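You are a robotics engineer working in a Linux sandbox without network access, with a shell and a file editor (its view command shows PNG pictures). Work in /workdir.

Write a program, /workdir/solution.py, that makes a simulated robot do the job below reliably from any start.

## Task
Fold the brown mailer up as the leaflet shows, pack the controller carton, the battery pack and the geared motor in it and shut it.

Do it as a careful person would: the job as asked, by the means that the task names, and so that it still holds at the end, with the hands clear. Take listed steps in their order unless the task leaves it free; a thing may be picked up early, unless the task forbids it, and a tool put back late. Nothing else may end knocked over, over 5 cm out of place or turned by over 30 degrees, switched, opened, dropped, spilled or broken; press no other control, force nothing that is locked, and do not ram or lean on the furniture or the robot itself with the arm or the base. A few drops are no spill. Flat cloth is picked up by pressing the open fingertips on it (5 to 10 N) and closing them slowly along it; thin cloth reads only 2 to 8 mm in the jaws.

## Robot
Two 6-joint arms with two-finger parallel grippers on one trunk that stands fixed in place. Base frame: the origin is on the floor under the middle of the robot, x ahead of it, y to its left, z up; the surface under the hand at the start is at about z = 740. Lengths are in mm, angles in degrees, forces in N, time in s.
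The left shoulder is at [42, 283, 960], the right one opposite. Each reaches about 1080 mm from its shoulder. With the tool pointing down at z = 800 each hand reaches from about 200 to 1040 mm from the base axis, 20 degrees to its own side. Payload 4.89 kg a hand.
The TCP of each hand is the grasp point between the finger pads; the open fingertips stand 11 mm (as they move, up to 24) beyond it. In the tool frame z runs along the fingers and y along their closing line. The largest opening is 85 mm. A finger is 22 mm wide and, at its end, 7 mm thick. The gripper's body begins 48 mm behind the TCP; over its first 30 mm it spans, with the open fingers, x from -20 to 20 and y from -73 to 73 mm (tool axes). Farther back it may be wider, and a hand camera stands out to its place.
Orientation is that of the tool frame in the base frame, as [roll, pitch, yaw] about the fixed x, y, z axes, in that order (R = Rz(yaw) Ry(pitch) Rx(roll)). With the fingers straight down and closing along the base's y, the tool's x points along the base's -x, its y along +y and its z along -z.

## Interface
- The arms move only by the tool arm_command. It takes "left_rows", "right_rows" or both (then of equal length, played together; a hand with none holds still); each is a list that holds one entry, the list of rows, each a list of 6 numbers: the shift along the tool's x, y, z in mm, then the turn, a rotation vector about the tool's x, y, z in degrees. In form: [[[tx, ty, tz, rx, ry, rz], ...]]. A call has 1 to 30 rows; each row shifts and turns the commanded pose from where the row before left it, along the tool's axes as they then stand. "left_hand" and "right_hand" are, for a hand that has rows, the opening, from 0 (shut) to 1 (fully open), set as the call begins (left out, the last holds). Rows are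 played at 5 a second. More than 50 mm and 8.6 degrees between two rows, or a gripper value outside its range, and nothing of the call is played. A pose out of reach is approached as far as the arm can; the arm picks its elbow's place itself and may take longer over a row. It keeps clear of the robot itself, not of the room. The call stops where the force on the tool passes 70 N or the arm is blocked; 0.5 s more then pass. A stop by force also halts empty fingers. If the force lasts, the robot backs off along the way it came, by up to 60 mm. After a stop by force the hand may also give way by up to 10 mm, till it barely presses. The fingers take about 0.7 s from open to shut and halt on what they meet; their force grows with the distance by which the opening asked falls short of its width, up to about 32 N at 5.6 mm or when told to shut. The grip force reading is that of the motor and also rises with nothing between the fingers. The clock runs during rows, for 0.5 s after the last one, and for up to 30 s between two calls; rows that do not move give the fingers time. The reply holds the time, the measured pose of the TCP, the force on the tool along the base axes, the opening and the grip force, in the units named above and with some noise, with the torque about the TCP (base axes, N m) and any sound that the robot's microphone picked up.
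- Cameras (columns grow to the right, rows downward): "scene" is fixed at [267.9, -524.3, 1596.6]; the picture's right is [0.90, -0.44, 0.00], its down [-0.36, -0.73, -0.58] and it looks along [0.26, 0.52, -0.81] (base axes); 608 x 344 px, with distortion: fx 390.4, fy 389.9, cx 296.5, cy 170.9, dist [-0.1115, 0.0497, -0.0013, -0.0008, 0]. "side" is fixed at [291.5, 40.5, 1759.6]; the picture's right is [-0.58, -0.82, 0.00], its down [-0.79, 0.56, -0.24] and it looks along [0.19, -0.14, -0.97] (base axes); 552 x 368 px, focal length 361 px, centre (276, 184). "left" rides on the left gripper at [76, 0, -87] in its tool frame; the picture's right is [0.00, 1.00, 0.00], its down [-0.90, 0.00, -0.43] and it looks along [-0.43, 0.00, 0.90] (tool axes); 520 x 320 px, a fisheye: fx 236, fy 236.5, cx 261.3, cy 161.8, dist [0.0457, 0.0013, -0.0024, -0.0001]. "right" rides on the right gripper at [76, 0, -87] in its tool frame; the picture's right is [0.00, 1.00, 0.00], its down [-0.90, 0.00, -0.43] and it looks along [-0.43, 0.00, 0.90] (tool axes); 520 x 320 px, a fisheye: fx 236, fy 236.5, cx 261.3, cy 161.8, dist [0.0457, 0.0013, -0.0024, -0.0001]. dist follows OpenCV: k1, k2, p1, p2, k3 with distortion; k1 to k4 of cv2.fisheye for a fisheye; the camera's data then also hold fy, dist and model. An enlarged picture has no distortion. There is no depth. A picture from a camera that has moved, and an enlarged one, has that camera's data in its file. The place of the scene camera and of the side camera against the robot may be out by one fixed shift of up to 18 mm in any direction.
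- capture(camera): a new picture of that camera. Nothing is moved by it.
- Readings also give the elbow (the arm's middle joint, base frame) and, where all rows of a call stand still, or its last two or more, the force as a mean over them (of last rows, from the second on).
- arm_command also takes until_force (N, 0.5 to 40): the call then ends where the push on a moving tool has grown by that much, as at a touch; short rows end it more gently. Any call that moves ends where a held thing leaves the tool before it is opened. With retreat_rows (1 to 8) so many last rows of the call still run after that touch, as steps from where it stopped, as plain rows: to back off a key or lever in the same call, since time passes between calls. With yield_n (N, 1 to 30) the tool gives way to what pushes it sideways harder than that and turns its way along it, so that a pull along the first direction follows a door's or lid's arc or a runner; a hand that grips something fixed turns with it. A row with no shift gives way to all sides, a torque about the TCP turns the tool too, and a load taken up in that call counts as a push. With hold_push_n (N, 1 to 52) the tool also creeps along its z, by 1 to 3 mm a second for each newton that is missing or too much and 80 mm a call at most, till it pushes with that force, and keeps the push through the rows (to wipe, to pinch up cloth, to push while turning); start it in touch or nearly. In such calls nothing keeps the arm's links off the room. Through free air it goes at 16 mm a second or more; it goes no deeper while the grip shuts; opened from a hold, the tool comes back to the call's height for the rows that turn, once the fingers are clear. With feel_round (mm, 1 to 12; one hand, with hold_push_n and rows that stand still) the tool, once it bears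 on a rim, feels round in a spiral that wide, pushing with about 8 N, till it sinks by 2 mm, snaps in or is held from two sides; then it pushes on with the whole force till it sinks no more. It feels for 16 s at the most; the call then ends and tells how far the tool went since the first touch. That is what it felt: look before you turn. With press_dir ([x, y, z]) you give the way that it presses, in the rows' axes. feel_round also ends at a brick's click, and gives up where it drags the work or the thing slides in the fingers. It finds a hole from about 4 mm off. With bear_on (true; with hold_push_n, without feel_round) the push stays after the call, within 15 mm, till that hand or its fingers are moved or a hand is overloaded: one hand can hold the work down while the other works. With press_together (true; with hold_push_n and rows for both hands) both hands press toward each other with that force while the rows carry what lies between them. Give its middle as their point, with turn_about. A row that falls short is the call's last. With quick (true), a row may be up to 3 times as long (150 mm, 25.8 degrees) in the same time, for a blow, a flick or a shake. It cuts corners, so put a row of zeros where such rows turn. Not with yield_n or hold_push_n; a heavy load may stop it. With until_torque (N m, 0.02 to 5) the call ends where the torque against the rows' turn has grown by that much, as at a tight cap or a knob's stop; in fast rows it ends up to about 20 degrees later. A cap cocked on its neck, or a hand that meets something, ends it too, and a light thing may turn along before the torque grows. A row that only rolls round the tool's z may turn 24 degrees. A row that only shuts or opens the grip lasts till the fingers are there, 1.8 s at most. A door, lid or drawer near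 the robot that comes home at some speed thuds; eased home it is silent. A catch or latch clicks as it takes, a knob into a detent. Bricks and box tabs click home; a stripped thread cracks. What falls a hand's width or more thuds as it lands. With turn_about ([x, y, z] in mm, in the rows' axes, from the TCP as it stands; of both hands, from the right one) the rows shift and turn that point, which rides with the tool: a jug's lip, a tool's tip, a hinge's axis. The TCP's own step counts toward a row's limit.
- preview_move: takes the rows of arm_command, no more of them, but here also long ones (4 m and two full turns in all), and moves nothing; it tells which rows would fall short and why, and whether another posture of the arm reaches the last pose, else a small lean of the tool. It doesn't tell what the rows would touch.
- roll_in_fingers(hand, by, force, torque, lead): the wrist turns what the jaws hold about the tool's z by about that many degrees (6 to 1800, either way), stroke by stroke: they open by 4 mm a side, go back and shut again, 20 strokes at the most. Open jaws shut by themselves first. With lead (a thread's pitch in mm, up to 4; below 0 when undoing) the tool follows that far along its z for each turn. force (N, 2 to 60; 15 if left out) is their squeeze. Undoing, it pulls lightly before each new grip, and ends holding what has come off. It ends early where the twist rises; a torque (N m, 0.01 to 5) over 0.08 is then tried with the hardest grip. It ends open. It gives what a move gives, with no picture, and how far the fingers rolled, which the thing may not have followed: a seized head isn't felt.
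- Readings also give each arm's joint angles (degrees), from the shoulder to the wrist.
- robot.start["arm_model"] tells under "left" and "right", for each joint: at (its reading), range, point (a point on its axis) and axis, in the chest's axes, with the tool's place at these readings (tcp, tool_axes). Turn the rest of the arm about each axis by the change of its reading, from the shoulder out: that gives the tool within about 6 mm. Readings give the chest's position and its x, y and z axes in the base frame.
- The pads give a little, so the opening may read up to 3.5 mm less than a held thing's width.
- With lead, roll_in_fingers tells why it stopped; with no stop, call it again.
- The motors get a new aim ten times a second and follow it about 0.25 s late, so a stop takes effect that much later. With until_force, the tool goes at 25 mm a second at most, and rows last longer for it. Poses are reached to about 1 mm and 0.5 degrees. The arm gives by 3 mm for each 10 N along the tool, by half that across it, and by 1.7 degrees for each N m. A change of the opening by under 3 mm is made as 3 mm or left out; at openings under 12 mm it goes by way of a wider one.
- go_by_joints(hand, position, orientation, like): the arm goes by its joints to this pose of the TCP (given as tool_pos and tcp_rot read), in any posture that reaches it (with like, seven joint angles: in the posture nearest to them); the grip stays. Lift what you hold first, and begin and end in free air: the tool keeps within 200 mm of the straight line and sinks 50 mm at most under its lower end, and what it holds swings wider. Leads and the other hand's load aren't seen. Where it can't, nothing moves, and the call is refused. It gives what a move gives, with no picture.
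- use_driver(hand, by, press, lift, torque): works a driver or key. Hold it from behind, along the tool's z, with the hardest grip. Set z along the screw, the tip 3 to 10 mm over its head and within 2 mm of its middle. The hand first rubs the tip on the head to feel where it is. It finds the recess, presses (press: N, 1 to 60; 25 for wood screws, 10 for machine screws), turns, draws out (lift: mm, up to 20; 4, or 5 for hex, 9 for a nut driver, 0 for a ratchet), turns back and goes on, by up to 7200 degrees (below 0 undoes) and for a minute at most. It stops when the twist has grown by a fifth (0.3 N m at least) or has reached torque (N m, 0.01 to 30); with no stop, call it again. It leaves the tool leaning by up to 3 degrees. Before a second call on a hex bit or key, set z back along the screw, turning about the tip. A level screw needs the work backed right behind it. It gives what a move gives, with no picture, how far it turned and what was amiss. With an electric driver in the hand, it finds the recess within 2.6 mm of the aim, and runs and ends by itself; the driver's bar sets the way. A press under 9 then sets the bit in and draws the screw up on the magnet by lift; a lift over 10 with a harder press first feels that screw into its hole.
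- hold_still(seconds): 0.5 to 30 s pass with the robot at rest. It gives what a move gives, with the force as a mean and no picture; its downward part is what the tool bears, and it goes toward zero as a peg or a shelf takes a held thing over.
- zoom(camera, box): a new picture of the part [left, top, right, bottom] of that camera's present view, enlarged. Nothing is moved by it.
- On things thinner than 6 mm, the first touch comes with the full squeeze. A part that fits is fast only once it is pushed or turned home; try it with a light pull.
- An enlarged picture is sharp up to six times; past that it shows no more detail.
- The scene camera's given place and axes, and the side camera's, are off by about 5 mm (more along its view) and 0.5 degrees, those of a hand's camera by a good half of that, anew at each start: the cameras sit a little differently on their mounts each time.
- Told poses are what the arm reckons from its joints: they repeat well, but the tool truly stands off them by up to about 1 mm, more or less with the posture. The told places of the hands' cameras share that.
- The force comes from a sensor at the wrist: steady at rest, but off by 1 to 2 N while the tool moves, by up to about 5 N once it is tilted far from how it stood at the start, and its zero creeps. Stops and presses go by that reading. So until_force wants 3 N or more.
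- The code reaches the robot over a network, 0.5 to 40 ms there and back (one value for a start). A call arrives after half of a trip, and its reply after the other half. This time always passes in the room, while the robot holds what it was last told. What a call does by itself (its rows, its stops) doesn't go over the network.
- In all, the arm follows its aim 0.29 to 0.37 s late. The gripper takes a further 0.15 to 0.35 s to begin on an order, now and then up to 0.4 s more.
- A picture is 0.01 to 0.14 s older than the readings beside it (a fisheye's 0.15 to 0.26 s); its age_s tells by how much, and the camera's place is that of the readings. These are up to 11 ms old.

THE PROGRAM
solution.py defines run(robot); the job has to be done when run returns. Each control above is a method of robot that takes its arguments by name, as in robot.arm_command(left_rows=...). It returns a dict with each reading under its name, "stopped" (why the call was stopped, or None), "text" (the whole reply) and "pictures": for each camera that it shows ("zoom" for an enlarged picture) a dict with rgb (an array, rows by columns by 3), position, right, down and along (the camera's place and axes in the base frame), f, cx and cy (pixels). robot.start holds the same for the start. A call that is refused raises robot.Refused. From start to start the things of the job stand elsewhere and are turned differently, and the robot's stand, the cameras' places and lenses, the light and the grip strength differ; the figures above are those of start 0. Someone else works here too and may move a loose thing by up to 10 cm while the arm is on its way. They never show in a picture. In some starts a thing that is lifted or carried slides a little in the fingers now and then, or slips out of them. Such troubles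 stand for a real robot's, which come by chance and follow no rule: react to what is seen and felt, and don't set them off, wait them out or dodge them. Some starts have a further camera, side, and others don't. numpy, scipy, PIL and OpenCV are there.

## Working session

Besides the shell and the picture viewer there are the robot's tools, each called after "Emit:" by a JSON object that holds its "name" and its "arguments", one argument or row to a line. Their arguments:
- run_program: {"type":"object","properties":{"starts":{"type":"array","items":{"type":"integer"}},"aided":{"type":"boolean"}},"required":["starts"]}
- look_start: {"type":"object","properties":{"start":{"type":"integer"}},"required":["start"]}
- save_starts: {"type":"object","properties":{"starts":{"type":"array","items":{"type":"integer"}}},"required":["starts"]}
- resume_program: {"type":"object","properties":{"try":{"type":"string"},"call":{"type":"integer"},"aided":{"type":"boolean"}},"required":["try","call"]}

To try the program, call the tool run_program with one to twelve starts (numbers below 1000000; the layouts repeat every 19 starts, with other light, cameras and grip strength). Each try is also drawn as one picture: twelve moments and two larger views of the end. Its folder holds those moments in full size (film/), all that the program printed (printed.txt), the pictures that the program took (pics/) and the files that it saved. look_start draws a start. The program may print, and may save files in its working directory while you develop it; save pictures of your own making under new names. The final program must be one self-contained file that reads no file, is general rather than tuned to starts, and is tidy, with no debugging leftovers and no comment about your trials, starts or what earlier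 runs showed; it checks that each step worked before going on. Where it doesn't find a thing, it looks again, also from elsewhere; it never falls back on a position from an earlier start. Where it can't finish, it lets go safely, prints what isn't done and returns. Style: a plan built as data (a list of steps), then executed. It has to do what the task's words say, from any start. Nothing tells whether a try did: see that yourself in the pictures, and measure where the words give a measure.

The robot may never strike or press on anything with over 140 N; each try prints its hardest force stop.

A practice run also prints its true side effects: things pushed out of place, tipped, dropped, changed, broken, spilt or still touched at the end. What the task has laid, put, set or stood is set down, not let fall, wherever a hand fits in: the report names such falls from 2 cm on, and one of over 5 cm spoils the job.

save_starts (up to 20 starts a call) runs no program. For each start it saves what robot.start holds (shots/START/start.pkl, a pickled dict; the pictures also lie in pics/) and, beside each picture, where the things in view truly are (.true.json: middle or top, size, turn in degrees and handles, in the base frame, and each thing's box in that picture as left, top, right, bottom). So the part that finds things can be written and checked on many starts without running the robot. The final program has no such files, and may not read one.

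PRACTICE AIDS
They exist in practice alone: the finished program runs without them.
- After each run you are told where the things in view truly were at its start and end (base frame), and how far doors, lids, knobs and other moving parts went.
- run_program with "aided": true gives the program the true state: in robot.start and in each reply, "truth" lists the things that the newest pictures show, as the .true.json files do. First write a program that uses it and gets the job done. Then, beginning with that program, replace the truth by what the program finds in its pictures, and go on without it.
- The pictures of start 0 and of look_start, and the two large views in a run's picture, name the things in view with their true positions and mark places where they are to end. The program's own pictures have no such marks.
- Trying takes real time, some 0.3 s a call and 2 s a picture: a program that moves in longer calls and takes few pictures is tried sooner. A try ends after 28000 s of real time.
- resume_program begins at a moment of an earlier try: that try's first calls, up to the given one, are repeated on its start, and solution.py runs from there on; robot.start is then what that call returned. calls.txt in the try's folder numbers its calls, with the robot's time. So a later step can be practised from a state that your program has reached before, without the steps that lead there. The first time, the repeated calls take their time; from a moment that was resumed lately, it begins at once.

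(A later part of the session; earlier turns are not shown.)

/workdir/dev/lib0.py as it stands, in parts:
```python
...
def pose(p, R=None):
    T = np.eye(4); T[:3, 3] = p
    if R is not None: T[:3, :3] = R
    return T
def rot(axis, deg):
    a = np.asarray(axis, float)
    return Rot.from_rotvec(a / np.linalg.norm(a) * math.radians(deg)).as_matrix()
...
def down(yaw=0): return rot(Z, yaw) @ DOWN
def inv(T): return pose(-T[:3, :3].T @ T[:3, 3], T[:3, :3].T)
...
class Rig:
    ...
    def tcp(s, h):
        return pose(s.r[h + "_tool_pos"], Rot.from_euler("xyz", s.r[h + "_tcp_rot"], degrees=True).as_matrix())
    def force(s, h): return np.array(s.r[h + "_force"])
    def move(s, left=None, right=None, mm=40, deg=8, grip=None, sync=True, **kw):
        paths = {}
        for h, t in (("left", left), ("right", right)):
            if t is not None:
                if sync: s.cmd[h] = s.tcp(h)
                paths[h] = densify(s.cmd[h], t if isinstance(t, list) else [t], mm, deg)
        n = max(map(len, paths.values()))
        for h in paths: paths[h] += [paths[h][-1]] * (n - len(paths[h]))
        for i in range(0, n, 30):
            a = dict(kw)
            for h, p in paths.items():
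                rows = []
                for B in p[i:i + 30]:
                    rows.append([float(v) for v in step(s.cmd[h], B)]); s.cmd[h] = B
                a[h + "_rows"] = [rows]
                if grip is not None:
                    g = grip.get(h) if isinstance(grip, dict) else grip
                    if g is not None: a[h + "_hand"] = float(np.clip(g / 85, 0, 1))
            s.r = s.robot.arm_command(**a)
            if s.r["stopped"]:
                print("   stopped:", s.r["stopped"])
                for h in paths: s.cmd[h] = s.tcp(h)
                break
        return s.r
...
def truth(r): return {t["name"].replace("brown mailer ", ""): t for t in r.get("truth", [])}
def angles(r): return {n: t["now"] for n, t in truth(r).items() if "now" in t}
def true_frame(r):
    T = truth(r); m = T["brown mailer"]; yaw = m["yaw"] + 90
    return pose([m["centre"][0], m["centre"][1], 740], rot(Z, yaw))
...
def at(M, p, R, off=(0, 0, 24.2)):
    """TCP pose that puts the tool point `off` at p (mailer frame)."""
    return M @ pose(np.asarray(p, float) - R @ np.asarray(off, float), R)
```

Emit:
{"name": "run_program", "arguments": {
  "starts": [15],
  "aided": true
}}

```text
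start 15: the program ran to its end; ended at 10 s after 8 calls; force stops 0; side effects: kit mailer is still touched; picture: runs/004_start15/film.png
truly, at the start (base frame, mm): brown mailer middle [401.0, -99.0, 741.0], turned -88.0 degrees; controller carton middle [532.0, -337.0, 749.0], turned 23.0 degrees; brown mailer inside top [405.0, -98.0, 743.0], turned -88.0 degrees; battery pack middle [644.0, 274.0, 749.0], turned 14.0 degrees; geared motor middle [453.0, 297.0, 749.0], turned 12.0 degrees; brown mailer right lid wing middle [587.0, -198.0, 741.0], turned to 0.0 degrees (shut 90.0, open 0.0); leaflet middle [833.0, -112.0, 873.0], turned -94.0 degrees; brown mailer right back ear middle [496.0, -211.0, 741.0], turned to 0.0 degrees (shut 90.0, open 0.0); brown mailer tuck flap middle [669.0, -89.0, 741.0], turned to -0.0 degrees (shut 90.0, open 0.0); brown mailer lid middle [583.0, -92.0, 741.0], turned to -0.0 degrees (shut 90.0, open 0.0); brown mailer right inner wall middle [409.0, -296.0, 741.0], turned to 0.0 degrees (shut 90.0, open 0.0); brown mailer right wall top middle [408.0, -260.0, 741.0], turned to 0.0 degrees (shut 90.0, open 0.0); brown mailer right outer wall middle [406.0, -224.0, 741.0], turned to -0.0 degrees (shut 90.0, open 0.0); brown mailer back wall middle [493.0, -95.0, 741.0], turned to -0.0 degrees (shut 90.0, open 0.0); brown mailer left lid wing middle [579.0, 14.0, 741.0], turned to 0.0 degrees (shut 90.0, open 0.0); brown mailer left back ear middle [487.0, 21.0, 741.0], turned to 0.0 degrees (shut 90.0, open 0.0)
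truly, at the end (base frame, mm): brown mailer middle [402.0, -99.0, 741.0], turned -88.0 degrees; controller carton middle [532.0, -337.0, 749.0], turned 23.0 degrees; brown mailer inside top [406.0, -98.0, 743.0], turned -88.0 degrees; battery pack middle [644.0, 274.0, 749.0], turned 14.0 degrees; geared motor middle [453.0, 297.0, 749.0], turned 12.0 degrees; brown mailer front wall middle [310.0, -102.0, 742.0], turned to 0.0 degrees (shut 90.0, open 0.0); brown mailer left outer wall middle [397.0, 27.0, 742.0], turned to 0.0 degrees (shut 90.0, open 0.0); brown mailer left back ear middle [487.0, 21.0, 742.0], turned to 0.0 degrees (shut 90.0, open 0.0); brown mailer back wall middle [493.0, -95.0, 741.0], turned to -0.0 degrees (shut 90.0, open 0.0); brown mailer right front ear middle [316.0, -218.0, 742.0], turned to -0.0 degrees (shut 90.0, open 0.0); brown mailer left wall top middle [396.0, 63.0, 742.0], turned to -0.0 degrees (shut 90.0, open 0.0); brown mailer left front ear middle [307.0, 14.0, 742.0], turned to 0.0 degrees (shut 90.0, open 0.0); brown mailer left inner wall middle [394.0, 98.0, 742.0], turned to -0.0 degrees (shut 90.0, open 0.0); brown mailer left lid wing middle [580.0, 14.0, 742.0], turned to 0.0 degrees (shut 90.0, open 0.0); brown mailer lid middle [583.0, -92.0, 742.0], turned to 0.0 degrees (shut 90.0, open 0.0); brown mailer right outer wall middle [406.0, -224.0, 742.0], turned to 0.0 degrees (shut 90.0, open 0.0)
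truly, parts that move: brown mailer right lid wing turns from 90 (shut) to 0 (open) degrees: 0 at the start, 0 to 0 on the way, 0 at the end; brown mailer right back ear turns from 90 (shut) to 0 (open) degrees: 0 at the start, 0 to 0 on the way, 0 at the end; brown mailer tuck flap turns from 90 (shut) to 0 (open) degrees: -0 at the start, -0 to -0 on the way, -0 at the end; brown mailer lid turns from 90 (shut) to 0 (open) degrees: -0 at the start, -0 to -0 on the way, 0 at the end; brown mailer right inner wall turns from 90 (shut) to 0 (open) degrees: 0 at the start, 0 to 0 on the way, 0 at the end; brown mailer right wall top turns from 90 (shut) to 0 (open) degrees: 0 at the start, 0 to 0 on the way, 0 at the end; brown mailer right outer wall turns from 90 (shut) to 0 (open) degrees: -0 at the start, -0 to -0 on the way, 0 at the end; brown mailer back wall turns from 90 (shut) to 0 (open) degrees: -0 at the start, -0 to -0 on the way, -0 at the end
above t=3.3 | l [28.4 60.1 89.8] err [-1.6  0.2  0.7] F [-0.5  0.7 -0.2] w 0.0 | r [-146.7  -40.4   83.3] err [-0.7 -0.4 -0.9] F [0.2 0.1 0. ] w 0.0
near t=4.3 | l [31.1 59.6 40.4] err [ 1.1 -0.3 -0.7] F [-1.6  0.8 -0.3] w 0.0 | r [-146.2  -39.2   32.6] err [-0.2  0.8  0.4] F [ 0.2 -0.1  0.8] w 0.0
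   stopped: stopped in row 8 (left hand): the force on the tool changed by as much as was asked; the commanded pose now lies on the row's line, as far along as the tool got
hold t=6.5 | l [31.3 59.9 28.9] err [0. 0. 0.] F [-0.8  0.7  0.6] w 0.0 | r [-146.1  -39.3   32.7] err [-0.1  0.7  0.5] F [ 0.3 -0.1  0.4] w 0.0
   stopped: stopped in row 9 (right hand): the force on the tool changed by as much as was asked; the commanded pose now lies on the row's line, as far along as the tool got
table t=8.8 | l [31.  60.1 28.9] err [-0.3  0.1  0. ] F [-0.9  0.8 -0.5] w 0.0 | r [-146.2  -39.6   24. ] err [0. 0. 0.] F [0.  0.  0.4] w 0.0
still t=9.9 | l [31.  60.1 28.9] err [-0.3  0.1  0. ] F [-1.6  0.6 -0.5] w 0.0 | r [-146.2  -39.6   24. ] err [0. 0. 0.] F [0.3 0.1 0.3] w 0.0
{'front wall': 0.0, 'left outer wall': 0.0, 'left back ear': 0.0, 'back wall': -0.0, 'right front ear': -0.0, 'left wall top': -0.0, 'left front ear': 0.0, 'left inner wall': -0.0, 'left lid wing': 0.0, 'lid': 0.0, 'right outer wall': 0.0}
{'front wall': 0.0, 'left outer wall': 0.0, 'left back ear': 0.0, 'back wall': -0.0, 'right front ear': -0.0, 'left wall top': -0.0, 'left front ear': 0.0, 'left inner wall': -0.0, 'left lid wing': 0.0, 'lid': 0.0, 'right outer wall': 0.0}
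{'front wall': 0.0, 'left outer wall': 0.0, 'left back ear': 0.0, 'back wall': -0.0, 'right front ear': -0.0, 'left wall top': -0.0, 'left front ear': 0.0, 'left inner wall': -0.0, 'left lid wing': 0.0, 'lid': 0.0, 'right outer wall': 0.0}
{'front wall': 0.0, 'left outer wall': 0.0, 'left back ear': 0.0, 'back wall': -0.0, 'right front ear': -0.0, 'left wall top': -0.0, 'left front ear': 0.0, 'left inner wall': -0.0, 'left lid wing': 0.0, 'lid': 0.0, 'right outer wall': 0.0}
```

```bash
cd /workdir/dev; python3 - <<'EOF'
s=open('lib0.py').read()
s=s.replace("grip=None, sync=True","grip=None, sync=False")
s=s.replace('''                print("   stopped:", s.r["stopped"])
                for h in paths: s.cmd[h] = s.tcp(h)''','''                print("   stopped:", s.r["stopped"][:90])
                for h in paths: s.cmd[h] = s.tcp(h)''')
s+='''
def short(r, *names):
    a = angles(r)
    return " ".join(f"{''.join(w[0] for w in n.split())}={v:.0f}" for n, v in sorted(a.items()) if abs(v) >= 1) + f"  box {truth(r)['brown mailer']['centre']} {truth(r)['brown mailer']['yaw']} tilt {truth(r)['brown mailer']['tilt']}"
def one(g, h, M, off=(0, 0, 24.2)):
    p = (inv(M) @ g.tcp(h) @ np.r_[off, 1])[:3]; c = (inv(M) @ g.cmd[h] @ np.r_[off, 1])[:3]
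    return f"{h[0]} p{p} e{p - c} F{M[:3,:3].T @ g.force(h)}"
'''
open('lib0.py','w').write(s)
EOF
cat > e3.py <<'EOF'
def run(robot):
    g = Rig(robot); M = true_frame(robot.start)
    RH = rot(X, -35) @ down(90); RP = down(0); E = (-11, 0, 24.2)
    hp = np.array([30, 55, 3.])
    def say(t): print(t, one(g, "right", M, E), "| lF", M[:3,:3].T @ g.force("left"), short(g.r))
    g.move(left=at(M, hp + [0, 0, 60], RH, E), right=at(M, [-130, -40, 60], RP, E), grip=0); say("above")
    g.move(left=at(M, hp + [0, 0, 5], RH, E), right=at(M, [-130, -40, 5], RP, E), mm=20); say("near")
    g.move(left=at(M, hp + [0, 0, -5], RH, E), right=at(M, [-130, -40, 0.5], RP, E), mm=3); say("hold")
    robot.capture(camera="right")
    for x in (-125, -124, -123, -122, -121):
        g.move(right=at(M, [x, -40, 0.5], RP, E)); say(x)
    for a in (3, 6, 10, 15, 20, 30, 40):
        t = math.radians(a)
        g.move(right=at(M, [-59 - 62 * math.cos(t), -40, 0.5 + 55 * math.sin(t)], RP, E), mm=3); say(a)
    robot.capture(camera="right")
    for x in (-90, -100, -115, -80, -70, -60, -70, -80, -95, -60, -50, -40, -50, -60, -80, -40, -30, -20, -40, -60, -80):
        g.move(right=at(M, [x, -40, 36], RP, E), mm=6); say(x)
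    robot.capture(camera="right"); robot.capture(camera="left")
    for i in range(3):
        g.r = robot.hold_still(seconds=10); say("wait")
EOF
cat lib0.py e3.py > ../solution.py
```

```text
(no output)
```

Emit:
{"name": "run_program", "arguments": {
  "starts": [15],
  "aided": true
}}

```text
start 15: the program ran to its end; ended at 76 s after 43 calls; force stops 0; side effects: kit mailer is still touched; picture: runs/005_start15/film.png
truly, at the start (base frame, mm): brown mailer middle [401.0, -99.0, 741.0], turned -88.0 degrees; controller carton middle [532.0, -337.0, 749.0], turned 23.0 degrees; brown mailer inside top [405.0, -98.0, 743.0], turned -88.0 degrees; battery pack middle [644.0, 274.0, 749.0], turned 14.0 degrees; geared motor middle [453.0, 297.0, 749.0], turned 12.0 degrees; brown mailer right lid wing middle [587.0, -198.0, 741.0], turned to 0.0 degrees (shut 90.0, open 0.0); leaflet middle [833.0, -112.0, 873.0], turned -94.0 degrees; brown mailer right back ear middle [496.0, -211.0, 741.0], turned to 0.0 degrees (shut 90.0, open 0.0); brown mailer tuck flap middle [669.0, -89.0, 741.0], turned to -0.0 degrees (shut 90.0, open 0.0); brown mailer lid middle [583.0, -92.0, 741.0], turned to -0.0 degrees (shut 90.0, open 0.0); brown mailer right inner wall middle [409.0, -296.0, 741.0], turned to 0.0 degrees (shut 90.0, open 0.0); brown mailer right wall top middle [408.0, -260.0, 741.0], turned to 0.0 degrees (shut 90.0, open 0.0); brown mailer right outer wall middle [406.0, -224.0, 741.0], turned to -0.0 degrees (shut 90.0, open 0.0); brown mailer back wall middle [493.0, -95.0, 741.0], turned to -0.0 degrees (shut 90.0, open 0.0); brown mailer left lid wing middle [579.0, 14.0, 741.0], turned to 0.0 degrees (shut 90.0,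 open 0.0); brown mailer left back ear middle [487.0, 21.0, 741.0], turned to 0.0 degrees (shut 90.0, open 0.0)
truly, at the end (base frame, mm): brown mailer middle [403.0, -99.0, 741.0], turned -87.0 degrees; controller carton middle [532.0, -337.0, 749.0], turned 23.0 degrees; brown mailer inside top [407.0, -99.0, 743.0], turned -87.0 degrees; battery pack middle [644.0, 274.0, 749.0], turned 14.0 degrees; geared motor middle [453.0, 297.0, 749.0], turned 12.0 degrees; brown mailer front wall middle [312.0, -104.0, 742.0], turned to 0.8 degrees (shut 90.0, open 0.0); brown mailer left outer wall middle [397.0, 27.0, 741.0], turned to 0.0 degrees (shut 90.0, open 0.0); brown mailer left back ear middle [487.0, 22.0, 742.0], turned to 0.0 degrees (shut 90.0, open 0.0); brown mailer back wall middle [495.0, -94.0, 741.0], turned to 0.0 degrees (shut 90.0, open 0.0); brown mailer right front ear middle [319.0, -220.0, 742.0], turned to -0.0 degrees (shut 90.0, open 0.0); brown mailer left wall top middle [395.0, 63.0, 742.0], turned to -0.0 degrees (shut 90.0, open 0.0); brown mailer left front ear middle [307.0, 12.0, 742.0], turned to 0.0 degrees (shut 90.0, open 0.0); brown mailer right outer wall middle [410.0, -225.0, 742.0], turned to 0.0 degrees (shut 90.0, open 0.0); brown mailer left inner wall middle [393.0, 98.0, 742.0], turned to -0.0 degrees (shut 90.0, open 0.0); brown mailer left lid wing middle [580.0, 16.0, 741.0], turned to 0.0 degrees (shut 90.0, open 0.0); brown mailer lid middle [585.0, -90.0, 742.0], turned to -0.0 degrees (shut 90.0, open 0.0)
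truly, parts that move: brown mailer right lid wing turns from 90 (shut) to 0 (open) degrees: 0 at the start, 0 to 0 on the way, 0 at the end; brown mailer right back ear turns from 90 (shut) to 0 (open) degrees: 0 at the start, 0 to 0 on the way, 0 at the end; brown mailer tuck flap turns from 90 (shut) to 0 (open) degrees: -0 at the start, -0 to -0 on the way, -0 at the end; brown mailer lid turns from 90 (shut) to 0 (open) degrees: -0 at the start, -0 to -0 on the way, -0 at the end; brown mailer right inner wall turns from 90 (shut) to 0 (open) degrees: 0 at the start, 0 to 0 on the way, 0 at the end; brown mailer right wall top turns from 90 (shut) to 0 (open) degrees: 0 at the start, 0 to 0 on the way, -0 at the end; brown mailer right outer wall turns from 90 (shut) to 0 (open) degrees: -0 at the start, -0 to -0 on the way, 0 at the end; brown mailer back wall turns from 90 (shut) to 0 (open) degrees: -0 at the start, -0 to -0 on the way, 0 at the end
.6 -40.6  35.5] e[-0.6 -0.6 -0.5] F[-0.1  0.2 -0.1] | lF [-0.6  1.5  9. ]   box [403.0, -99.0, 741.0] -87.0 tilt 0
-60 r p[-60.7 -40.5  35.6] e[-0.7 -0.5 -0.4] F[ 0.5  0.5 -0.3] | lF [-0.7  1.4  8.9]   box [403.0, -99.0, 741.0] -87.0 tilt 0
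-70 r p[-70.8 -40.6  35.9] e[-0.8 -0.6 -0.1] F[ 0.7  0.3 -0.1] | lF [-0.5  1.5  8.9]   box [403.0, -99.0, 741.0] -87.0 tilt 0
-80 r p[-80.6 -40.3  35.9] e[-0.6 -0.3 -0.1] F[ 1.1 -0.  -0.2] | lF [0.  1.4 8.5]   box [403.0, -99.0, 741.0] -87.0 tilt 0
-95 r p[-95.1 -40.2  36.2] e[-0.1 -0.2  0.2] F[ 0.4 -0.5 -0.3] | lF [-0.4  1.7  8.6]   box [403.0, -99.0, 741.0] -87.0 tilt 0
-60 r p[-60.7 -41.   35.2] e[-0.7 -1.  -0.8] F[-0.1 -0.1 -0.1] | lF [-0.8  1.4  8.9]   box [403.0, -99.0, 741.0] -87.0 tilt 0
-50 r p[-50.7 -40.7  35.3] e[-0.7 -0.7 -0.7] F[-0.6 -0.1  0. ] | lF [-0.7  1.4  8.5]   box [403.0, -99.0, 741.0] -87.0 tilt 0
-40 r p[-40.5 -40.9  35.3] e[-0.5 -0.9 -0.7] F[ 0.   0.1 -0.1] | lF [-0.9  1.4  8.9]   box [403.0, -99.0, 741.0] -87.0 tilt 0
-50 r p[-50.4 -40.6  35.5] e[-0.4 -0.6 -0.5] F[1.2 0.2 0.2] | lF [-0.5  1.8  8.6]   box [403.0, -99.0, 741.0] -87.0 tilt 0
-60 r p[-60.5 -40.5  35.5] e[-0.5 -0.5 -0.5] F[ 0.5  0.4 -0.1] | lF [-0.5  1.1  8.5]   box [403.0, -99.0, 741.0] -87.0 tilt 0
-80 r p[-80.5 -40.4  35.7] e[-0.5 -0.4 -0.3] F[ 0.5 -0.   0.1] | lF [-0.4  1.5  8.4]   box [403.0, -99.0, 741.0] -87.0 tilt 0
-40 r p[-40.8 -40.8  34.9] e[-0.8 -0.8 -1.1] F[ 0.2  0.5 -0.1] | lF [-0.9  1.5  9. ]   box [403.0, -99.0, 741.0] -87.0 tilt 0
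-30 r p[-30.4 -40.6  35.7] e[-0.4 -0.6 -0.3] F[0.8 0.3 0.1] | lF [-1.   1.2  8.7]   box [403.0, -99.0, 741.0] -87.0 tilt 0
-20 r p[-20.9 -40.8  35.6] e[-0.9 -0.8 -0.4] F[-0.  -0.2  0. ] | lF [-0.9  1.5  9. ]   box [403.0, -99.0, 741.0] -87.0 tilt 0
-40 r p[-40.9 -40.3  35.8] e[-0.9 -0.3 -0.2] F[0.8 0.2 0.3] | lF [-0.8  1.2  8.4]   box [403.0, -99.0, 741.0] -87.0 tilt 0
-60 r p[-60.8 -40.6  35.7] e[-0.8 -0.6 -0.3] F[ 0.5  0.5 -0.3] | lF [-0.7  1.5  8.2]   box [403.0, -99.0, 741.0] -87.0 tilt 0
-80 r p[-80.4 -40.2  36. ] e[-0.4 -0.2  0. ] F[ 0.7 -0.2  0.1] | lF [-0.5  1.4  8.5]   box [403.0, -99.0, 741.0] -87.0 tilt 0
wait r p[-80.3 -40.3  36. ] e[-0.3 -0.3  0. ] F[ 0.5 -0.1 -0.1] | lF [-0.9  1.6  8.9]   box [403.0, -99.0, 741.0] -87.0 tilt 0
wait r p[-80.3 -40.3  36. ] e[-0.3 -0.3  0. ] F[ 0.9 -0.2  0.2] | lF [-0.9  1.2  8.9]   box [403.0, -99.0, 741.0] -87.0 tilt 0
wait r p[-80.3 -40.3  36. ] e[-0.3 -0.3  0. ] F[ 0.6 -0.   0.2] | lF [-0.9  1.1  8.5]   box [403.0, -99.0, 741.0] -87.0 tilt 0
```

```bash
cd /workdir; cat $(ls -d runs/* | tail -1)/printed.txt | head -30
```

```text
above r p[-130.3  -40.5   59.1] e[-0.3 -0.5 -0.9] F[ 0.2 -0.1 -0.1] | lF [-0.5  0.7 -0.3]   box [401.0, -99.0, 741.0] -88.0 tilt 0
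near r p[-130.3  -40.2    4.1] e[-0.3 -0.2 -0.9] F[0.4 0.1 0.2] | lF [-1.3  0.8 -0.5]   box [401.0, -99.0, 741.0] -88.0 tilt 0
hold r p[-130.3  -40.2    0.2] e[-0.3 -0.2 -0.3] F[0.7 0.1 0. ] | lF [-3.3  1.6  9.1]   box [402.0, -99.0, 741.0] -88.0 tilt 0
-125 r p[-125.1  -40.7    0.4] e[-0.1 -0.7 -0.1] F[0.2 0.2 0.2] | lF [-3.8  1.6  9.7]   box [402.0, -99.0, 741.0] -88.0 tilt 0
-124 r p[-123.8  -40.4    0.2] e[ 0.2 -0.4 -0.3] F[ 0.1 -0.   0.1] | lF [-3.7  1.5  9.5]   box [402.0, -99.0, 741.0] -88.0 tilt 0
-123 r p[-123.2  -40.5    0.1] e[-0.2 -0.5 -0.4] F[-2.2 -0.3  0.3] | lF [-3.4  1.2  9.3]   box [402.0, -99.0, 741.0] -88.0 tilt 0
-122 r p[-122.4  -40.8    0.4] e[-0.4 -0.8 -0.1] F[-3.6 -0.9  0.5] | lF [-2.3  1.5  9.1]   box [402.0, -99.0, 741.0] -88.0 tilt 0
-121 r p[-122.1  -41.     0.2] e[-1.1 -1.  -0.3] F[-3.2 -0.8  0.5] | lF [-1.5  1.9  9.1]   box [403.0, -99.0, 741.0] -87.0 tilt 0
3 r p[-121.5  -40.6    2.5] e[-0.6 -0.6 -0.9] F[-3.7 -1.5 -0.9] | lF [-0.3  1.2  8. ] fw=2  box [403.0, -99.0, 742.0] -87.0 tilt 0
6 r p[-121.   -40.3    5.5] e[-0.3 -0.3 -0.8] F[-2.1  0.2 -1.2] | lF [-1.   1.9  8.8] fw=4  box [403.0, -99.0, 741.0] -87.0 tilt 0
10 r p[-119.7  -40.4    9.4] e[ 0.4 -0.4 -0.7] F[ 0.2  0.2 -0.7] | lF [-0.8  1.5  9. ]   box [403.0, -99.0, 741.0] -87.0 tilt 0
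15 r p[-118.3  -40.5   13.6] e[ 0.6 -0.5 -1.1] F[ 0.4 -0.4  0.1] | lF [-0.3  1.8  8.5]   box [403.0, -99.0, 741.0] -87.0 tilt 0
20 r p[-117.4  -40.4   19.1] e[-0.1 -0.4 -0.2] F[ 0.2  0.7 -0.6] | lF [-0.6  1.7  8.5]   box [403.0, -99.0, 741.0] -87.0 tilt 0
30 r p[-113.1  -40.2   27.5] e[-0.4 -0.2 -0.5] F[ 0.1 -0.1 -0.6] | lF [-0.3  1.6  8.5]   box [403.0, -99.0, 741.0] -87.0 tilt 0
40 r p[-107.   -40.4   36. ] e[-0.5 -0.4  0.1] F[ 0.2 -0.  -0.6] | lF [-0.8  1.7  8.9]   box [403.0, -99.0, 741.0] -87.0 tilt 0
-90 r p[-89.9 -40.8  35.3] e[ 0.1 -0.8 -0.7] F[-0.5  0.1 -0.4] | lF [-0.9  1.8  8.9]   box [403.0, -99.0, 741.0] -87.0 tilt 0
-100 r p[-99.7 -40.4  35.4] e[ 0.3 -0.4 -0.6] F[ 0.9  0.6 -0.2] | lF [-0.3  1.7  8.5]   box [403.0, -99.0, 741.0] -87.0 tilt 0
-115 r p[-115.   -40.5   35.4] e[ 0.  -0.5 -0.6] F[ 1.5  0.3 -0.6] | lF [-0.3  1.7  8.8]   box [403.0, -99.0, 741.0] -87.0 tilt 0
-80 r p[-80.5 -40.2  35.5] e[-0.5 -0.2 -0.5] F[-0.  -0.2 -0.7] | lF [-0.7  1.4  9.1]   box [403.0, -99.0, 741.0] -87.0 tilt 0
-70 r p[-70.6 -40.6  35.5] e[-0.6 -0.6 -0.5] F[-0.1  0.2 -0.1] | lF [-0.6  1.5  9. ]   box [403.0, -99.0, 741.0] -87.0 tilt 0
-60 r p[-60.7 -40.5  35.6] e[-0.7 -0.5 -0.4] F[ 0.5  0.5 -0.3] | lF [-0.7  1.4  8.9]   box [403.0, -99.0, 741.0] -87.0 tilt 0
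-70 r p[-70.8 -40.6  35.9] e[-0.8 -0.6 -0.1] F[ 0.7  0.3 -0.1] | lF [-0.5  1.5  8.9]   box [403.0, -99.0, 741.0] -87.0 tilt 0
-80 r p[-80.6 -40.3  35.9] e[-0.6 -0.3 -0.1] F[ 1.1 -0.  -0.2] | lF [0.  1.4 8.5]   box [403.0, -99.0, 741.0] -87.0 tilt 0
-95 r p[-95.1 -40.2  36.2] e[-0.1 -0.2  0.2] F[ 0.4 -0.5 -0.3] | lF [-0.4  1.7  8.6]   box [403.0, -99.0, 741.0] -87.0 tilt 0
-60 r p[-60.7 -41.   35.2] e[-0.7 -1.  -0.8] F[-0.1 -0.1 -0.1] | lF [-0.8  1.4  8.9]   box [403.0, -99.0, 741.0] -87.0 tilt 0
-50 r p[-50.7 -40.7  35.3] e[-0.7 -0.7 -0.7] F[-0.6 -0.1  0. ] | lF [-0.7  1.4  8.5]   box [403.0, -99.0, 741.0] -87.0 tilt 0
-40 r p[-40.5 -40.9  35.3] e[-0.5 -0.9 -0.7] F[ 0.   0.1 -0.1] | lF [-0.9  1.4  8.9]   box [403.0, -99.0, 741.0] -87.0 tilt 0
-50 r p[-50.4 -40.6  35.5] e[-0.4 -0.6 -0.5] F[1.2 0.2 0.2] | lF [-0.5  1.8  8.6]   box [403.0, -99.0, 741.0] -87.0 tilt 0
-60 r p[-60.5 -40.5  35.5] e[-0.5 -0.5 -0.5] F[ 0.5  0.4 -0.1] | lF [-0.5  1.1  8.5]   box [403.0, -99.0, 741.0] -87.0 tilt 0
-80 r p[-80.5 -40.4  35.7] e[-0.5 -0.4 -0.3] F[ 0.5 -0.   0.1] | lF [-0.4  1.5  8.4]   box [403.0, -99.0, 741.0] -87.0 tilt 0
```

```bash
cd /workdir/dev; cat > e3.py <<'EOF'
def run(robot):
    g = Rig(robot); M = true_frame(robot.start)
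    RH = rot(X, -40) @ down(90); RP = rot(X, 0) @ down(0); E = (-11, 0, 24.2)
    hp = np.array([35, 30, 3.]); y = 25
    def say(t): print(t, one(g, "right", M, E), "| lF", M[:3,:3].T @ g.force("left"), short(g.r))
    g.move(left=at(M, hp + [0, 0, 60], RH, E), right=at(M, [-130, y, 60], RP, E), grip=0); say("above")
    g.move(left=at(M, hp + [0, 0, 5], RH, E), right=at(M, [-130, y, 5], RP, E), mm=20); say("near")
    g.move(left=at(M, hp + [0, 0, -12], RH, E), right=at(M, [-127, y, 0.5], RP, E), mm=4); say("hold")
    g.move(right=at(M, [-119.5, y, 0.5], RP, E), mm=2); say("press")
    for a in (5, 10, 20, 30, 40):
        t = math.radians(a)
        g.move(right=at(M, [-59 - 60.5 * math.cos(t), y, 0.5 + 55 * math.sin(t)], RP, E), mm=3); say(a)
    robot.capture(camera="right")
    for x in (-90, -125, -70, -59, -105, -45, -90, -30, -80):
        g.move(right=at(M, [x, y, 36], RP, E), mm=8); say(x)
    robot.capture(camera="right"); robot.capture(camera="left")
    g.r = robot.hold_still(seconds=10); say("wait")
EOF
cat lib0.py e3.py > ../solution.py
```

```text
(no output)
```

Emit:
{"name": "run_program", "arguments": {
  "starts": [15],
  "aided": true
}}

```text
start 15: the program ran to its end; ended at 41 s after 22 calls; force stops 0; side effects: kit mailer is still touched; picture: runs/006_start15/film.png
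truly, at the start (base frame, mm): brown mailer middle [401.0, -99.0, 741.0], turned -88.0 degrees; controller carton middle [532.0, -337.0, 749.0], turned 23.0 degrees; brown mailer inside top [405.0, -98.0, 743.0], turned -88.0 degrees; battery pack middle [644.0, 274.0, 749.0], turned 14.0 degrees; geared motor middle [453.0, 297.0, 749.0], turned 12.0 degrees; brown mailer right lid wing middle [587.0, -198.0, 741.0], turned to 0.0 degrees (shut 90.0, open 0.0); leaflet middle [833.0, -112.0, 873.0], turned -94.0 degrees; brown mailer right back ear middle [496.0, -211.0, 741.0], turned to 0.0 degrees (shut 90.0, open 0.0); brown mailer tuck flap middle [669.0, -89.0, 741.0], turned to -0.0 degrees (shut 90.0, open 0.0); brown mailer lid middle [583.0, -92.0, 741.0], turned to -0.0 degrees (shut 90.0, open 0.0); brown mailer right inner wall middle [409.0, -296.0, 741.0], turned to 0.0 degrees (shut 90.0, open 0.0); brown mailer right wall top middle [408.0, -260.0, 741.0], turned to 0.0 degrees (shut 90.0, open 0.0); brown mailer right outer wall middle [406.0, -224.0, 741.0], turned to -0.0 degrees (shut 90.0, open 0.0); brown mailer back wall middle [493.0, -95.0, 741.0], turned to -0.0 degrees (shut 90.0, open 0.0); brown mailer left lid wing middle [579.0, 14.0, 741.0], turned to 0.0 degrees (shut 90.0, open 0.0); brown mailer left back ear middle [487.0, 21.0, 741.0], turned to 0.0 degrees (shut 90.0, open 0.0)
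truly, at the end (base frame, mm): brown mailer middle [403.0, -99.0, 741.0], turned -88.0 degrees; controller carton middle [532.0, -337.0, 749.0], turned 23.0 degrees; brown mailer inside top [407.0, -99.0, 743.0], turned -88.0 degrees; battery pack middle [644.0, 274.0, 749.0], turned 14.0 degrees; geared motor middle [453.0, 297.0, 749.0], turned 12.0 degrees; brown mailer front wall middle [312.0, -103.0, 742.0], turned to 0.1 degrees (shut 90.0, open 0.0); brown mailer back wall middle [494.0, -95.0, 741.0], turned to 0.0 degrees (shut 90.0, open 0.0); brown mailer left outer wall middle [398.0, 27.0, 742.0], turned to 0.0 degrees (shut 90.0, open 0.0); brown mailer left back ear middle [488.0, 21.0, 742.0], turned to 0.0 degrees (shut 90.0, open 0.0); brown mailer left front ear middle [308.0, 14.0, 742.0], turned to 0.0 degrees (shut 90.0, open 0.0); brown mailer left wall top middle [396.0, 63.0, 742.0], turned to -0.0 degrees (shut 90.0, open 0.0); brown mailer right front ear middle [317.0, -219.0, 742.0], turned to -0.0 degrees (shut 90.0, open 0.0); brown mailer lid middle [584.0, -92.0, 742.0], turned to -0.0 degrees (shut 90.0, open 0.0); brown mailer right back ear middle [498.0, -211.0, 742.0], turned to 0.0 degrees (shut 90.0, open 0.0); brown mailer left lid wing middle [580.0, 14.0, 741.0], turned to 0.0 degrees (shut 90.0, open 0.0); brown mailer left inner wall middle [395.0, 98.0, 742.0], turned to -0.0 degrees (shut 90.0, open 0.0)
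truly, parts that move: brown mailer right lid wing turns from 90 (shut) to 0 (open) degrees: 0 at the start, 0 to 0 on the way, 0 at the end; brown mailer right back ear turns from 90 (shut) to 0 (open) degrees: 0 at the start, 0 to 0 on the way, 0 at the end; brown mailer tuck flap turns from 90 (shut) to 0 (open) degrees: -0 at the start, -0 to -0 on the way, -0 at the end; brown mailer lid turns from 90 (shut) to 0 (open) degrees: -0 at the start, -0 to -0 on the way, -0 at the end; brown mailer right inner wall turns from 90 (shut) to 0 (open) degrees: 0 at the start, 0 to 0 on the way, 0 at the end; brown mailer right wall top turns from 90 (shut) to 0 (open) degrees: 0 at the start, 0 to 0 on the way, 0 at the end; brown mailer right outer wall turns from 90 (shut) to 0 (open) degrees: -0 at the start, -0 to -0 on the way, -0 at the end; brown mailer back wall turns from 90 (shut) to 0 (open) degrees: -0 at the start, -0 to -0 on the way, 0 at the end
above r p[-130.4   24.6   60.5] e[-0.4 -0.4  0.5] F[ 1.1 -0.  -0.8] | lF [-0.9  1.  -0.8]   box [401.0, -99.0, 741.0] -88.0 tilt 0
near r p[-129.9   25.1    5.2] e[0.1 0.1 0.2] F[ 0.3 -0.1  0.6] | lF [-1.7  1.  -0.7]   box [401.0, -99.0, 741.0] -88.0 tilt 0
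hold r p[-126.5   25.1    1.2] e[0.5 0.1 0.7] F[ 0.2 -0.3  0.1] | lF [-6.3  2.2 26.2]   box [402.0, -99.0, 741.0] -88.0 tilt 0
press r p[-122.7   24.8    1.4] e[-3.2 -0.2  0.9] F[-9.  -0.4  2.2] | lF [-4.   1.6 25.4]   box [402.0, -99.0, 741.0] -88.0 tilt 0
5 r p[-122.1   24.3    5. ] e[-2.9 -0.7 -0.3] F[-7.7 -0.9  0. ] | lF [-3.1  1.2 25.1] fw=3  box [403.0, -99.0, 741.0] -88.0 tilt 0
10 r p[-121.6   24.5    9.3] e[-3.  -0.5 -0.7] F[-5.9  0.1 -1.2] | lF [-3.2  1.6 25.5] fw=6  box [403.0, -99.0, 741.0] -88.0 tilt 0
20 r p[-116.2   24.9   20.1] e[-0.4 -0.1  0.8] F[ 0.   0.1 -0.1] | lF [-3.8  1.4 26. ]   box [403.0, -99.0, 741.0] -88.0 tilt 0
30 r p[-111.4   25.4   28.9] e[-0.   0.4  0.9] F[ 0.2 -0.2 -0.4] | lF [-3.6  1.5 25.7]   box [403.0, -99.0, 741.0] -88.0 tilt 0
40 r p[-105.6   24.9   36.6] e[-0.3 -0.1  0.8] F[-0.2 -0.3  0.2] | lF [-3.7  1.3 25.6]   box [403.0, -99.0, 741.0] -88.0 tilt 0
-90 r p[-89.9  25.1  37.1] e[0.1 0.1 1.1] F[ 0.2  0.7 -0.6] | lF [-3.5  1.2 26. ]   box [403.0, -99.0, 741.0] -88.0 tilt 0
-125 r p[-125.2   25.2   36.6] e[-0.2  0.2  0.6] F[ 0.6  0.3 -0.5] | lF [-3.4  1.3 25.7]   box [403.0, -99.0, 741.0] -88.0 tilt 0
-70 r p[-69.7  25.1  37.2] e[0.3 0.1 1.2] F[-0.6 -0.3 -0.3] | lF [-3.3  1.7 25.8]   box [403.0, -99.0, 741.0] -88.0 tilt 0
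-59 r p[-58.3  25.   36.7] e[0.7 0.  0.7] F[ 0.3 -0.1 -0.2] | lF [-3.   1.6 25.7]   box [403.0, -99.0, 741.0] -88.0 tilt 0
-105 r p[-105.    25.    36.5] e[-0.  -0.   0.5] F[ 0.3 -0.1 -0.3] | lF [-3.   1.4 25.4]   box [403.0, -99.0, 741.0] -88.0 tilt 0
-45 r p[-45.   24.9  36.5] e[-0.  -0.1  0.5] F[-0.1  0.3 -0.3] | lF [-3.3  1.5 25.7]   box [403.0, -99.0, 741.0] -88.0 tilt 0
-90 r p[-89.9  25.2  37.3] e[0.1 0.2 1.3] F[ 1.  -0.  -0.9] | lF [-3.2  1.3 25.6]   box [403.0, -99.0, 741.0] -88.0 tilt 0
-30 r p[-29.6  24.5  36.6] e[ 0.4 -0.5  0.6] F[0.6 0.4 0.4] | lF [-3.4  1.  25.7]   box [403.0, -99.0, 741.0] -88.0 tilt 0
-80 r p[-79.2  24.7  37.3] e[ 0.8 -0.3  1.3] F[ 0.5 -0.3 -0.6] | lF [-3.4  1.4 25.7]   box [403.0, -99.0, 741.0] -88.0 tilt 0
wait r p[-79.3  24.7  37.3] e[ 0.7 -0.3  1.3] F[ 0.7 -0.1 -0.1] | lF [-3.4  1.2 25.6]   box [403.0, -99.0, 741.0] -88.0 tilt 0
```

```bash
cd /workdir; cat $(ls -d runs/* | tail -1)/printed.txt | head -3
```

```text
above r p[-130.4   24.6   60.5] e[-0.4 -0.4  0.5] F[ 1.1 -0.  -0.8] | lF [-0.9  1.  -0.8]   box [401.0, -99.0, 741.0] -88.0 tilt 0
near r p[-129.9   25.1    5.2] e[0.1 0.1 0.2] F[ 0.3 -0.1  0.6] | lF [-1.7  1.  -0.7]   box [401.0, -99.0, 741.0] -88.0 tilt 0
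hold r p[-126.5   25.1    1.2] e[0.5 0.1 0.7] F[ 0.2 -0.3  0.1] | lF [-6.3  2.2 26.2]   box [402.0, -99.0, 741.0] -88.0 tilt 0
```

```bash
cd /workdir/dev; cat > e3.py <<'EOF'
def run(robot):
    g = Rig(robot); M = true_frame(robot.start)
    RH = rot(X, -40) @ down(90); RP = rot(X, 0) @ down(0); E = (-11, 0, 24.2)
    hp = np.array([35, 30, 3.]); y = 25
    def say(t): print(t, one(g, "right", M, E), short(g.r).split("box")[0])
    g.move(left=at(M, hp + [0, 0, 60], RH, E), right=at(M, [-130, y, 60], RP, E), grip=0)
    g.move(left=at(M, hp + [0, 0, 5], RH, E), right=at(M, [-130, y, 5], RP, E), mm=20)
    g.move(left=at(M, hp + [0, 0, -12], RH, E), right=at(M, [-127, y, -1], RP, E), mm=4); say("hold")
    g.move(right=at(M, [-119.5, y, -1], RP, E), mm=2); say("press")
    arc = lambda a: at(M, [-59 - 60.5 * math.cos(math.radians(a)), y, -1 + 60.5 * math.sin(math.radians(a))], RP, E)
    g.move(right=[arc(a) for a in (3, 6, 10, 15, 20)]); say(20)
    robot.capture(camera="right")
    g.move(right=[arc(a) for a in (25, 30, 35, 40)]); say(40)
    if angles(g.r)["front wall"] < 15:
        return
    for x in (-90, -125, -70, -59, -105, -45, -90, -30, -80):
        g.move(right=at(M, [x, y, 36], RP, E), mm=8); say(x)
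    robot.capture(camera="right"); robot.capture(camera="left")
    g.r = robot.hold_still(seconds=5); say("wait")
EOF
cat lib0.py e3.py > ../solution.py
```

```text
(no output)
```

Emit:
{"name": "run_program", "arguments": {
  "starts": [15],
  "aided": true
}}

```text
start 15: the program ran to its end; ended at 11 s after 7 calls; force stops 0; side effects: kit mailer is still touched; picture: runs/007_start15/film.png
truly, at the start (base frame, mm): brown mailer middle [401.0, -99.0, 741.0], turned -88.0 degrees; controller carton middle [532.0, -337.0, 749.0], turned 23.0 degrees; brown mailer inside top [405.0, -98.0, 743.0], turned -88.0 degrees; battery pack middle [644.0, 274.0, 749.0], turned 14.0 degrees; geared motor middle [453.0, 297.0, 749.0], turned 12.0 degrees; brown mailer right lid wing middle [587.0, -198.0, 741.0], turned to 0.0 degrees (shut 90.0, open 0.0); leaflet middle [833.0, -112.0, 873.0], turned -94.0 degrees; brown mailer right back ear middle [496.0, -211.0, 741.0], turned to 0.0 degrees (shut 90.0, open 0.0); brown mailer tuck flap middle [669.0, -89.0, 741.0], turned to -0.0 degrees (shut 90.0, open 0.0); brown mailer lid middle [583.0, -92.0, 741.0], turned to -0.0 degrees (shut 90.0, open 0.0); brown mailer right inner wall middle [409.0, -296.0, 741.0], turned to 0.0 degrees (shut 90.0, open 0.0); brown mailer right wall top middle [408.0, -260.0, 741.0], turned to 0.0 degrees (shut 90.0, open 0.0); brown mailer right outer wall middle [406.0, -224.0, 741.0], turned to -0.0 degrees (shut 90.0, open 0.0); brown mailer back wall middle [493.0, -95.0, 741.0], turned to -0.0 degrees (shut 90.0, open 0.0); brown mailer left lid wing middle [579.0, 14.0, 741.0], turned to 0.0 degrees (shut 90.0, open 0.0); brown mailer left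 back ear middle [487.0, 21.0, 741.0], turned to 0.0 degrees (shut 90.0, open 0.0)
truly, at the end (base frame, mm): brown mailer middle [403.0, -99.0, 741.0], turned -88.0 degrees; controller carton middle [532.0, -337.0, 749.0], turned 23.0 degrees; brown mailer inside top [407.0, -99.0, 743.0], turned -88.0 degrees; battery pack middle [644.0, 274.0, 749.0], turned 14.0 degrees; geared motor middle [453.0, 297.0, 749.0], turned 12.0 degrees; brown mailer front wall middle [312.0, -103.0, 742.0], turned to -0.0 degrees (shut 90.0, open 0.0); brown mailer back wall middle [495.0, -95.0, 741.0], turned to 0.0 degrees (shut 90.0, open 0.0); brown mailer left outer wall middle [398.0, 27.0, 742.0], turned to 0.1 degrees (shut 90.0, open 0.0); brown mailer left back ear middle [488.0, 21.0, 741.0], turned to 0.0 degrees (shut 90.0, open 0.0); brown mailer left front ear middle [308.0, 14.0, 741.0], turned to 0.0 degrees (shut 90.0, open 0.0); brown mailer left wall top middle [396.0, 63.0, 742.0], turned to -0.0 degrees (shut 90.0, open 0.0); brown mailer lid middle [584.0, -92.0, 742.0], turned to 0.0 degrees (shut 90.0, open 0.0); brown mailer right front ear middle [318.0, -219.0, 742.0], turned to 0.0 degrees (shut 90.0, open 0.0); brown mailer right back ear middle [498.0, -211.0, 742.0], turned to 0.0 degrees (shut 90.0, open 0.0); brown mailer left lid wing middle [581.0, 15.0, 742.0], turned to 0.0 degrees (shut 90.0, open 0.0); brown mailer left inner wall middle [395.0, 98.0, 742.0], turned to -0.0 degrees (shut 90.0, open 0.0)
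truly, parts that move: brown mailer right lid wing turns from 90 (shut) to 0 (open) degrees: 0 at the start, 0 to 0 on the way, 0 at the end; brown mailer right back ear turns from 90 (shut) to 0 (open) degrees: 0 at the start, 0 to 0 on the way, 0 at the end; brown mailer tuck flap turns from 90 (shut) to 0 (open) degrees: -0 at the start, -0 to -0 on the way, -0 at the end; brown mailer lid turns from 90 (shut) to 0 (open) degrees: -0 at the start, -0 to -0 on the way, 0 at the end; brown mailer right inner wall turns from 90 (shut) to 0 (open) degrees: 0 at the start, 0 to 0 on the way, 0 at the end; brown mailer right wall top turns from 90 (shut) to 0 (open) degrees: 0 at the start, 0 to 0 on the way, 0 at the end; brown mailer right outer wall turns from 90 (shut) to 0 (open) degrees: -0 at the start, -0 to -0 on the way, -0 at the end; brown mailer back wall turns from 90 (shut) to 0 (open) degrees: -0 at the start, -0 to -0 on the way, 0 at the end
hold r p[-126.5   24.8   -0. ] e[ 0.5 -0.2  1. ] F[ 0.8 -0.9  2.3]   
press r p[-123.    25.    -0.2] e[-3.5 -0.   0.8] F[-9.   0.3  2.9]   
20 r p[-119.6   24.    19. ] e[-3.7 -1.  -0.7] F[-9.4  0.1 -0.9] fw=15  
40 r p[-105.2   24.4   38.8] e[ 0.2 -0.6  0.9] F[ 0.5 -0.1 -0.7]
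```

```bash
cd /workdir; cat > dev/sheet.py <<'EOF'
import sys,glob
from PIL import Image, ImageDraw
# sheet.py run cols scale pattern...
run=sys.argv[1]
d=sorted(glob.glob('/workdir/runs/*'))[-1] if run=='last' else glob.glob(f'/workdir/runs/{int(run):03d}_*')[0]
cols=int(sys.argv[2]); sc=float(sys.argv[3])
fs=[]
for p in sys.argv[4:]: fs+=sorted(glob.glob(f'{d}/{p}.png'))
fs=[f for f in fs if '/000_' not in f or '000' in ' '.join(sys.argv[4:])]
ims=[Image.open(f).convert('RGB') for f in fs]
ims=[im.resize((int(im.width*sc),int(im.height*sc)),Image.LANCZOS) for im in ims]
w=max(i.width for i in ims); h=max(i.height for i in ims)
W=Image.new('RGB',(w*cols,h*((len(ims)+cols-1)//cols)))
for i,(f,im) in enumerate(zip(fs,ims)):
    ImageDraw.Draw(im).text((4,4),f.split('/')[-1],fill=(255,255,0)); W.paste(im,((i%cols)*w,(i//cols)*h))
W.save('/workdir/pics/sheet.png'); print(d,len(ims),W.size)
EOF
python3 dev/sheet.py last 2 1.5 'pics/*' 'film/07*'
```

```text
/workdir/runs/007_start15 2 (1920, 600)
```

View /workdir/pics/sheet.png

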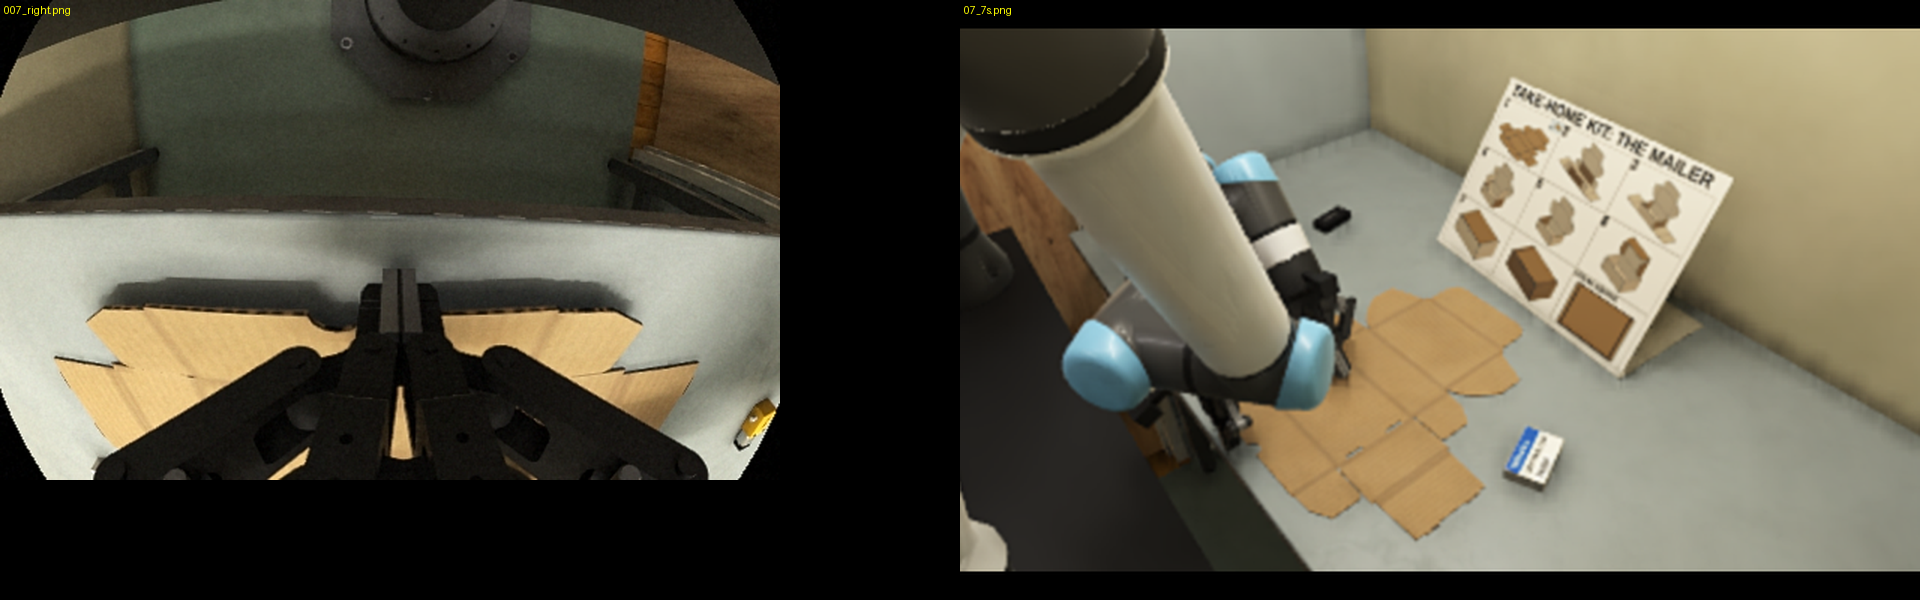

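```bash
cd /workdir/dev; cat > e4.py <<'EOF'
def run(robot):
    g = Rig(robot); M = true_frame(robot.start)
    RH = rot(X, -40) @ down(90); E = (-11, 0, 24.2)
    hp = np.array([35, 30, 3.]); y = 25
    def say(t): print(t, one(g, "right", M, E), short(g.r).split("box")[0])
    C = np.array([[sx * 11, sy * 7.5, 24.2] for sx in (-1, 1) for sy in (-1, 1)])
    def tip(front, low, yaw, roll, lean=0):
        R = rot(Y, -lean) @ rot(X, roll) @ down(yaw)
        c = C @ R.T
        return M @ pose([front - c[:, 0].max(), y - c[:, 1].mean(), low - c[:, 2].min()], R)
    g.move(left=at(M, hp + [0, 0, 60], RH, E), right=tip(-130, 60, -12, 0), grip=0)
    g.move(left=at(M, hp + [0, 0, 5], RH, E), right=tip(-130, 5, -12, 0), mm=20)
    g.move(left=at(M, hp + [0, 0, -12], RH, E), right=tip(-127, -0.5, -12, 0), mm=4); say("hold")
    g.move(right=tip(-119.5, -0.5, -12, 0), mm=2); say("press")
    g.move(right=[tip(-119.5, 0, -12, r) for r in (7, 14, 21)]); say("roll")
    g.move(right=[tip(-119.5, 0, a, 21) for a in (-4, 4, 12)]); say("yaw")
    arc = lambda a, roll, lean: tip(-59 - 60.5 * math.cos(math.radians(a)), 60.5 * (math.sin(math.radians(a)) - math.sin(math.radians(6))), 12, roll, lean)
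    g.move(right=[arc(a, 21, 0) for a in (10, 15, 20)]); say(20)
    robot.capture(camera="right")
    g.move(right=[arc(a, 21, 0) for a in (25, 30, 35, 40)]); say(40)
    if angles(g.r)["front wall"] < 15:
        return
    RP = down(0)
    for x in (-90, -125, -70, -59, -105, -45, -90, -30, -80):
        g.move(right=at(M, [x, y, 33], RP, E), mm=8); say(x)
    robot.capture(camera="right"); robot.capture(camera="left")
    g.r = robot.hold_still(seconds=5); say("wait")
EOF
cat lib0.py e4.py > ../solution.py
```

```text
(no output)
```

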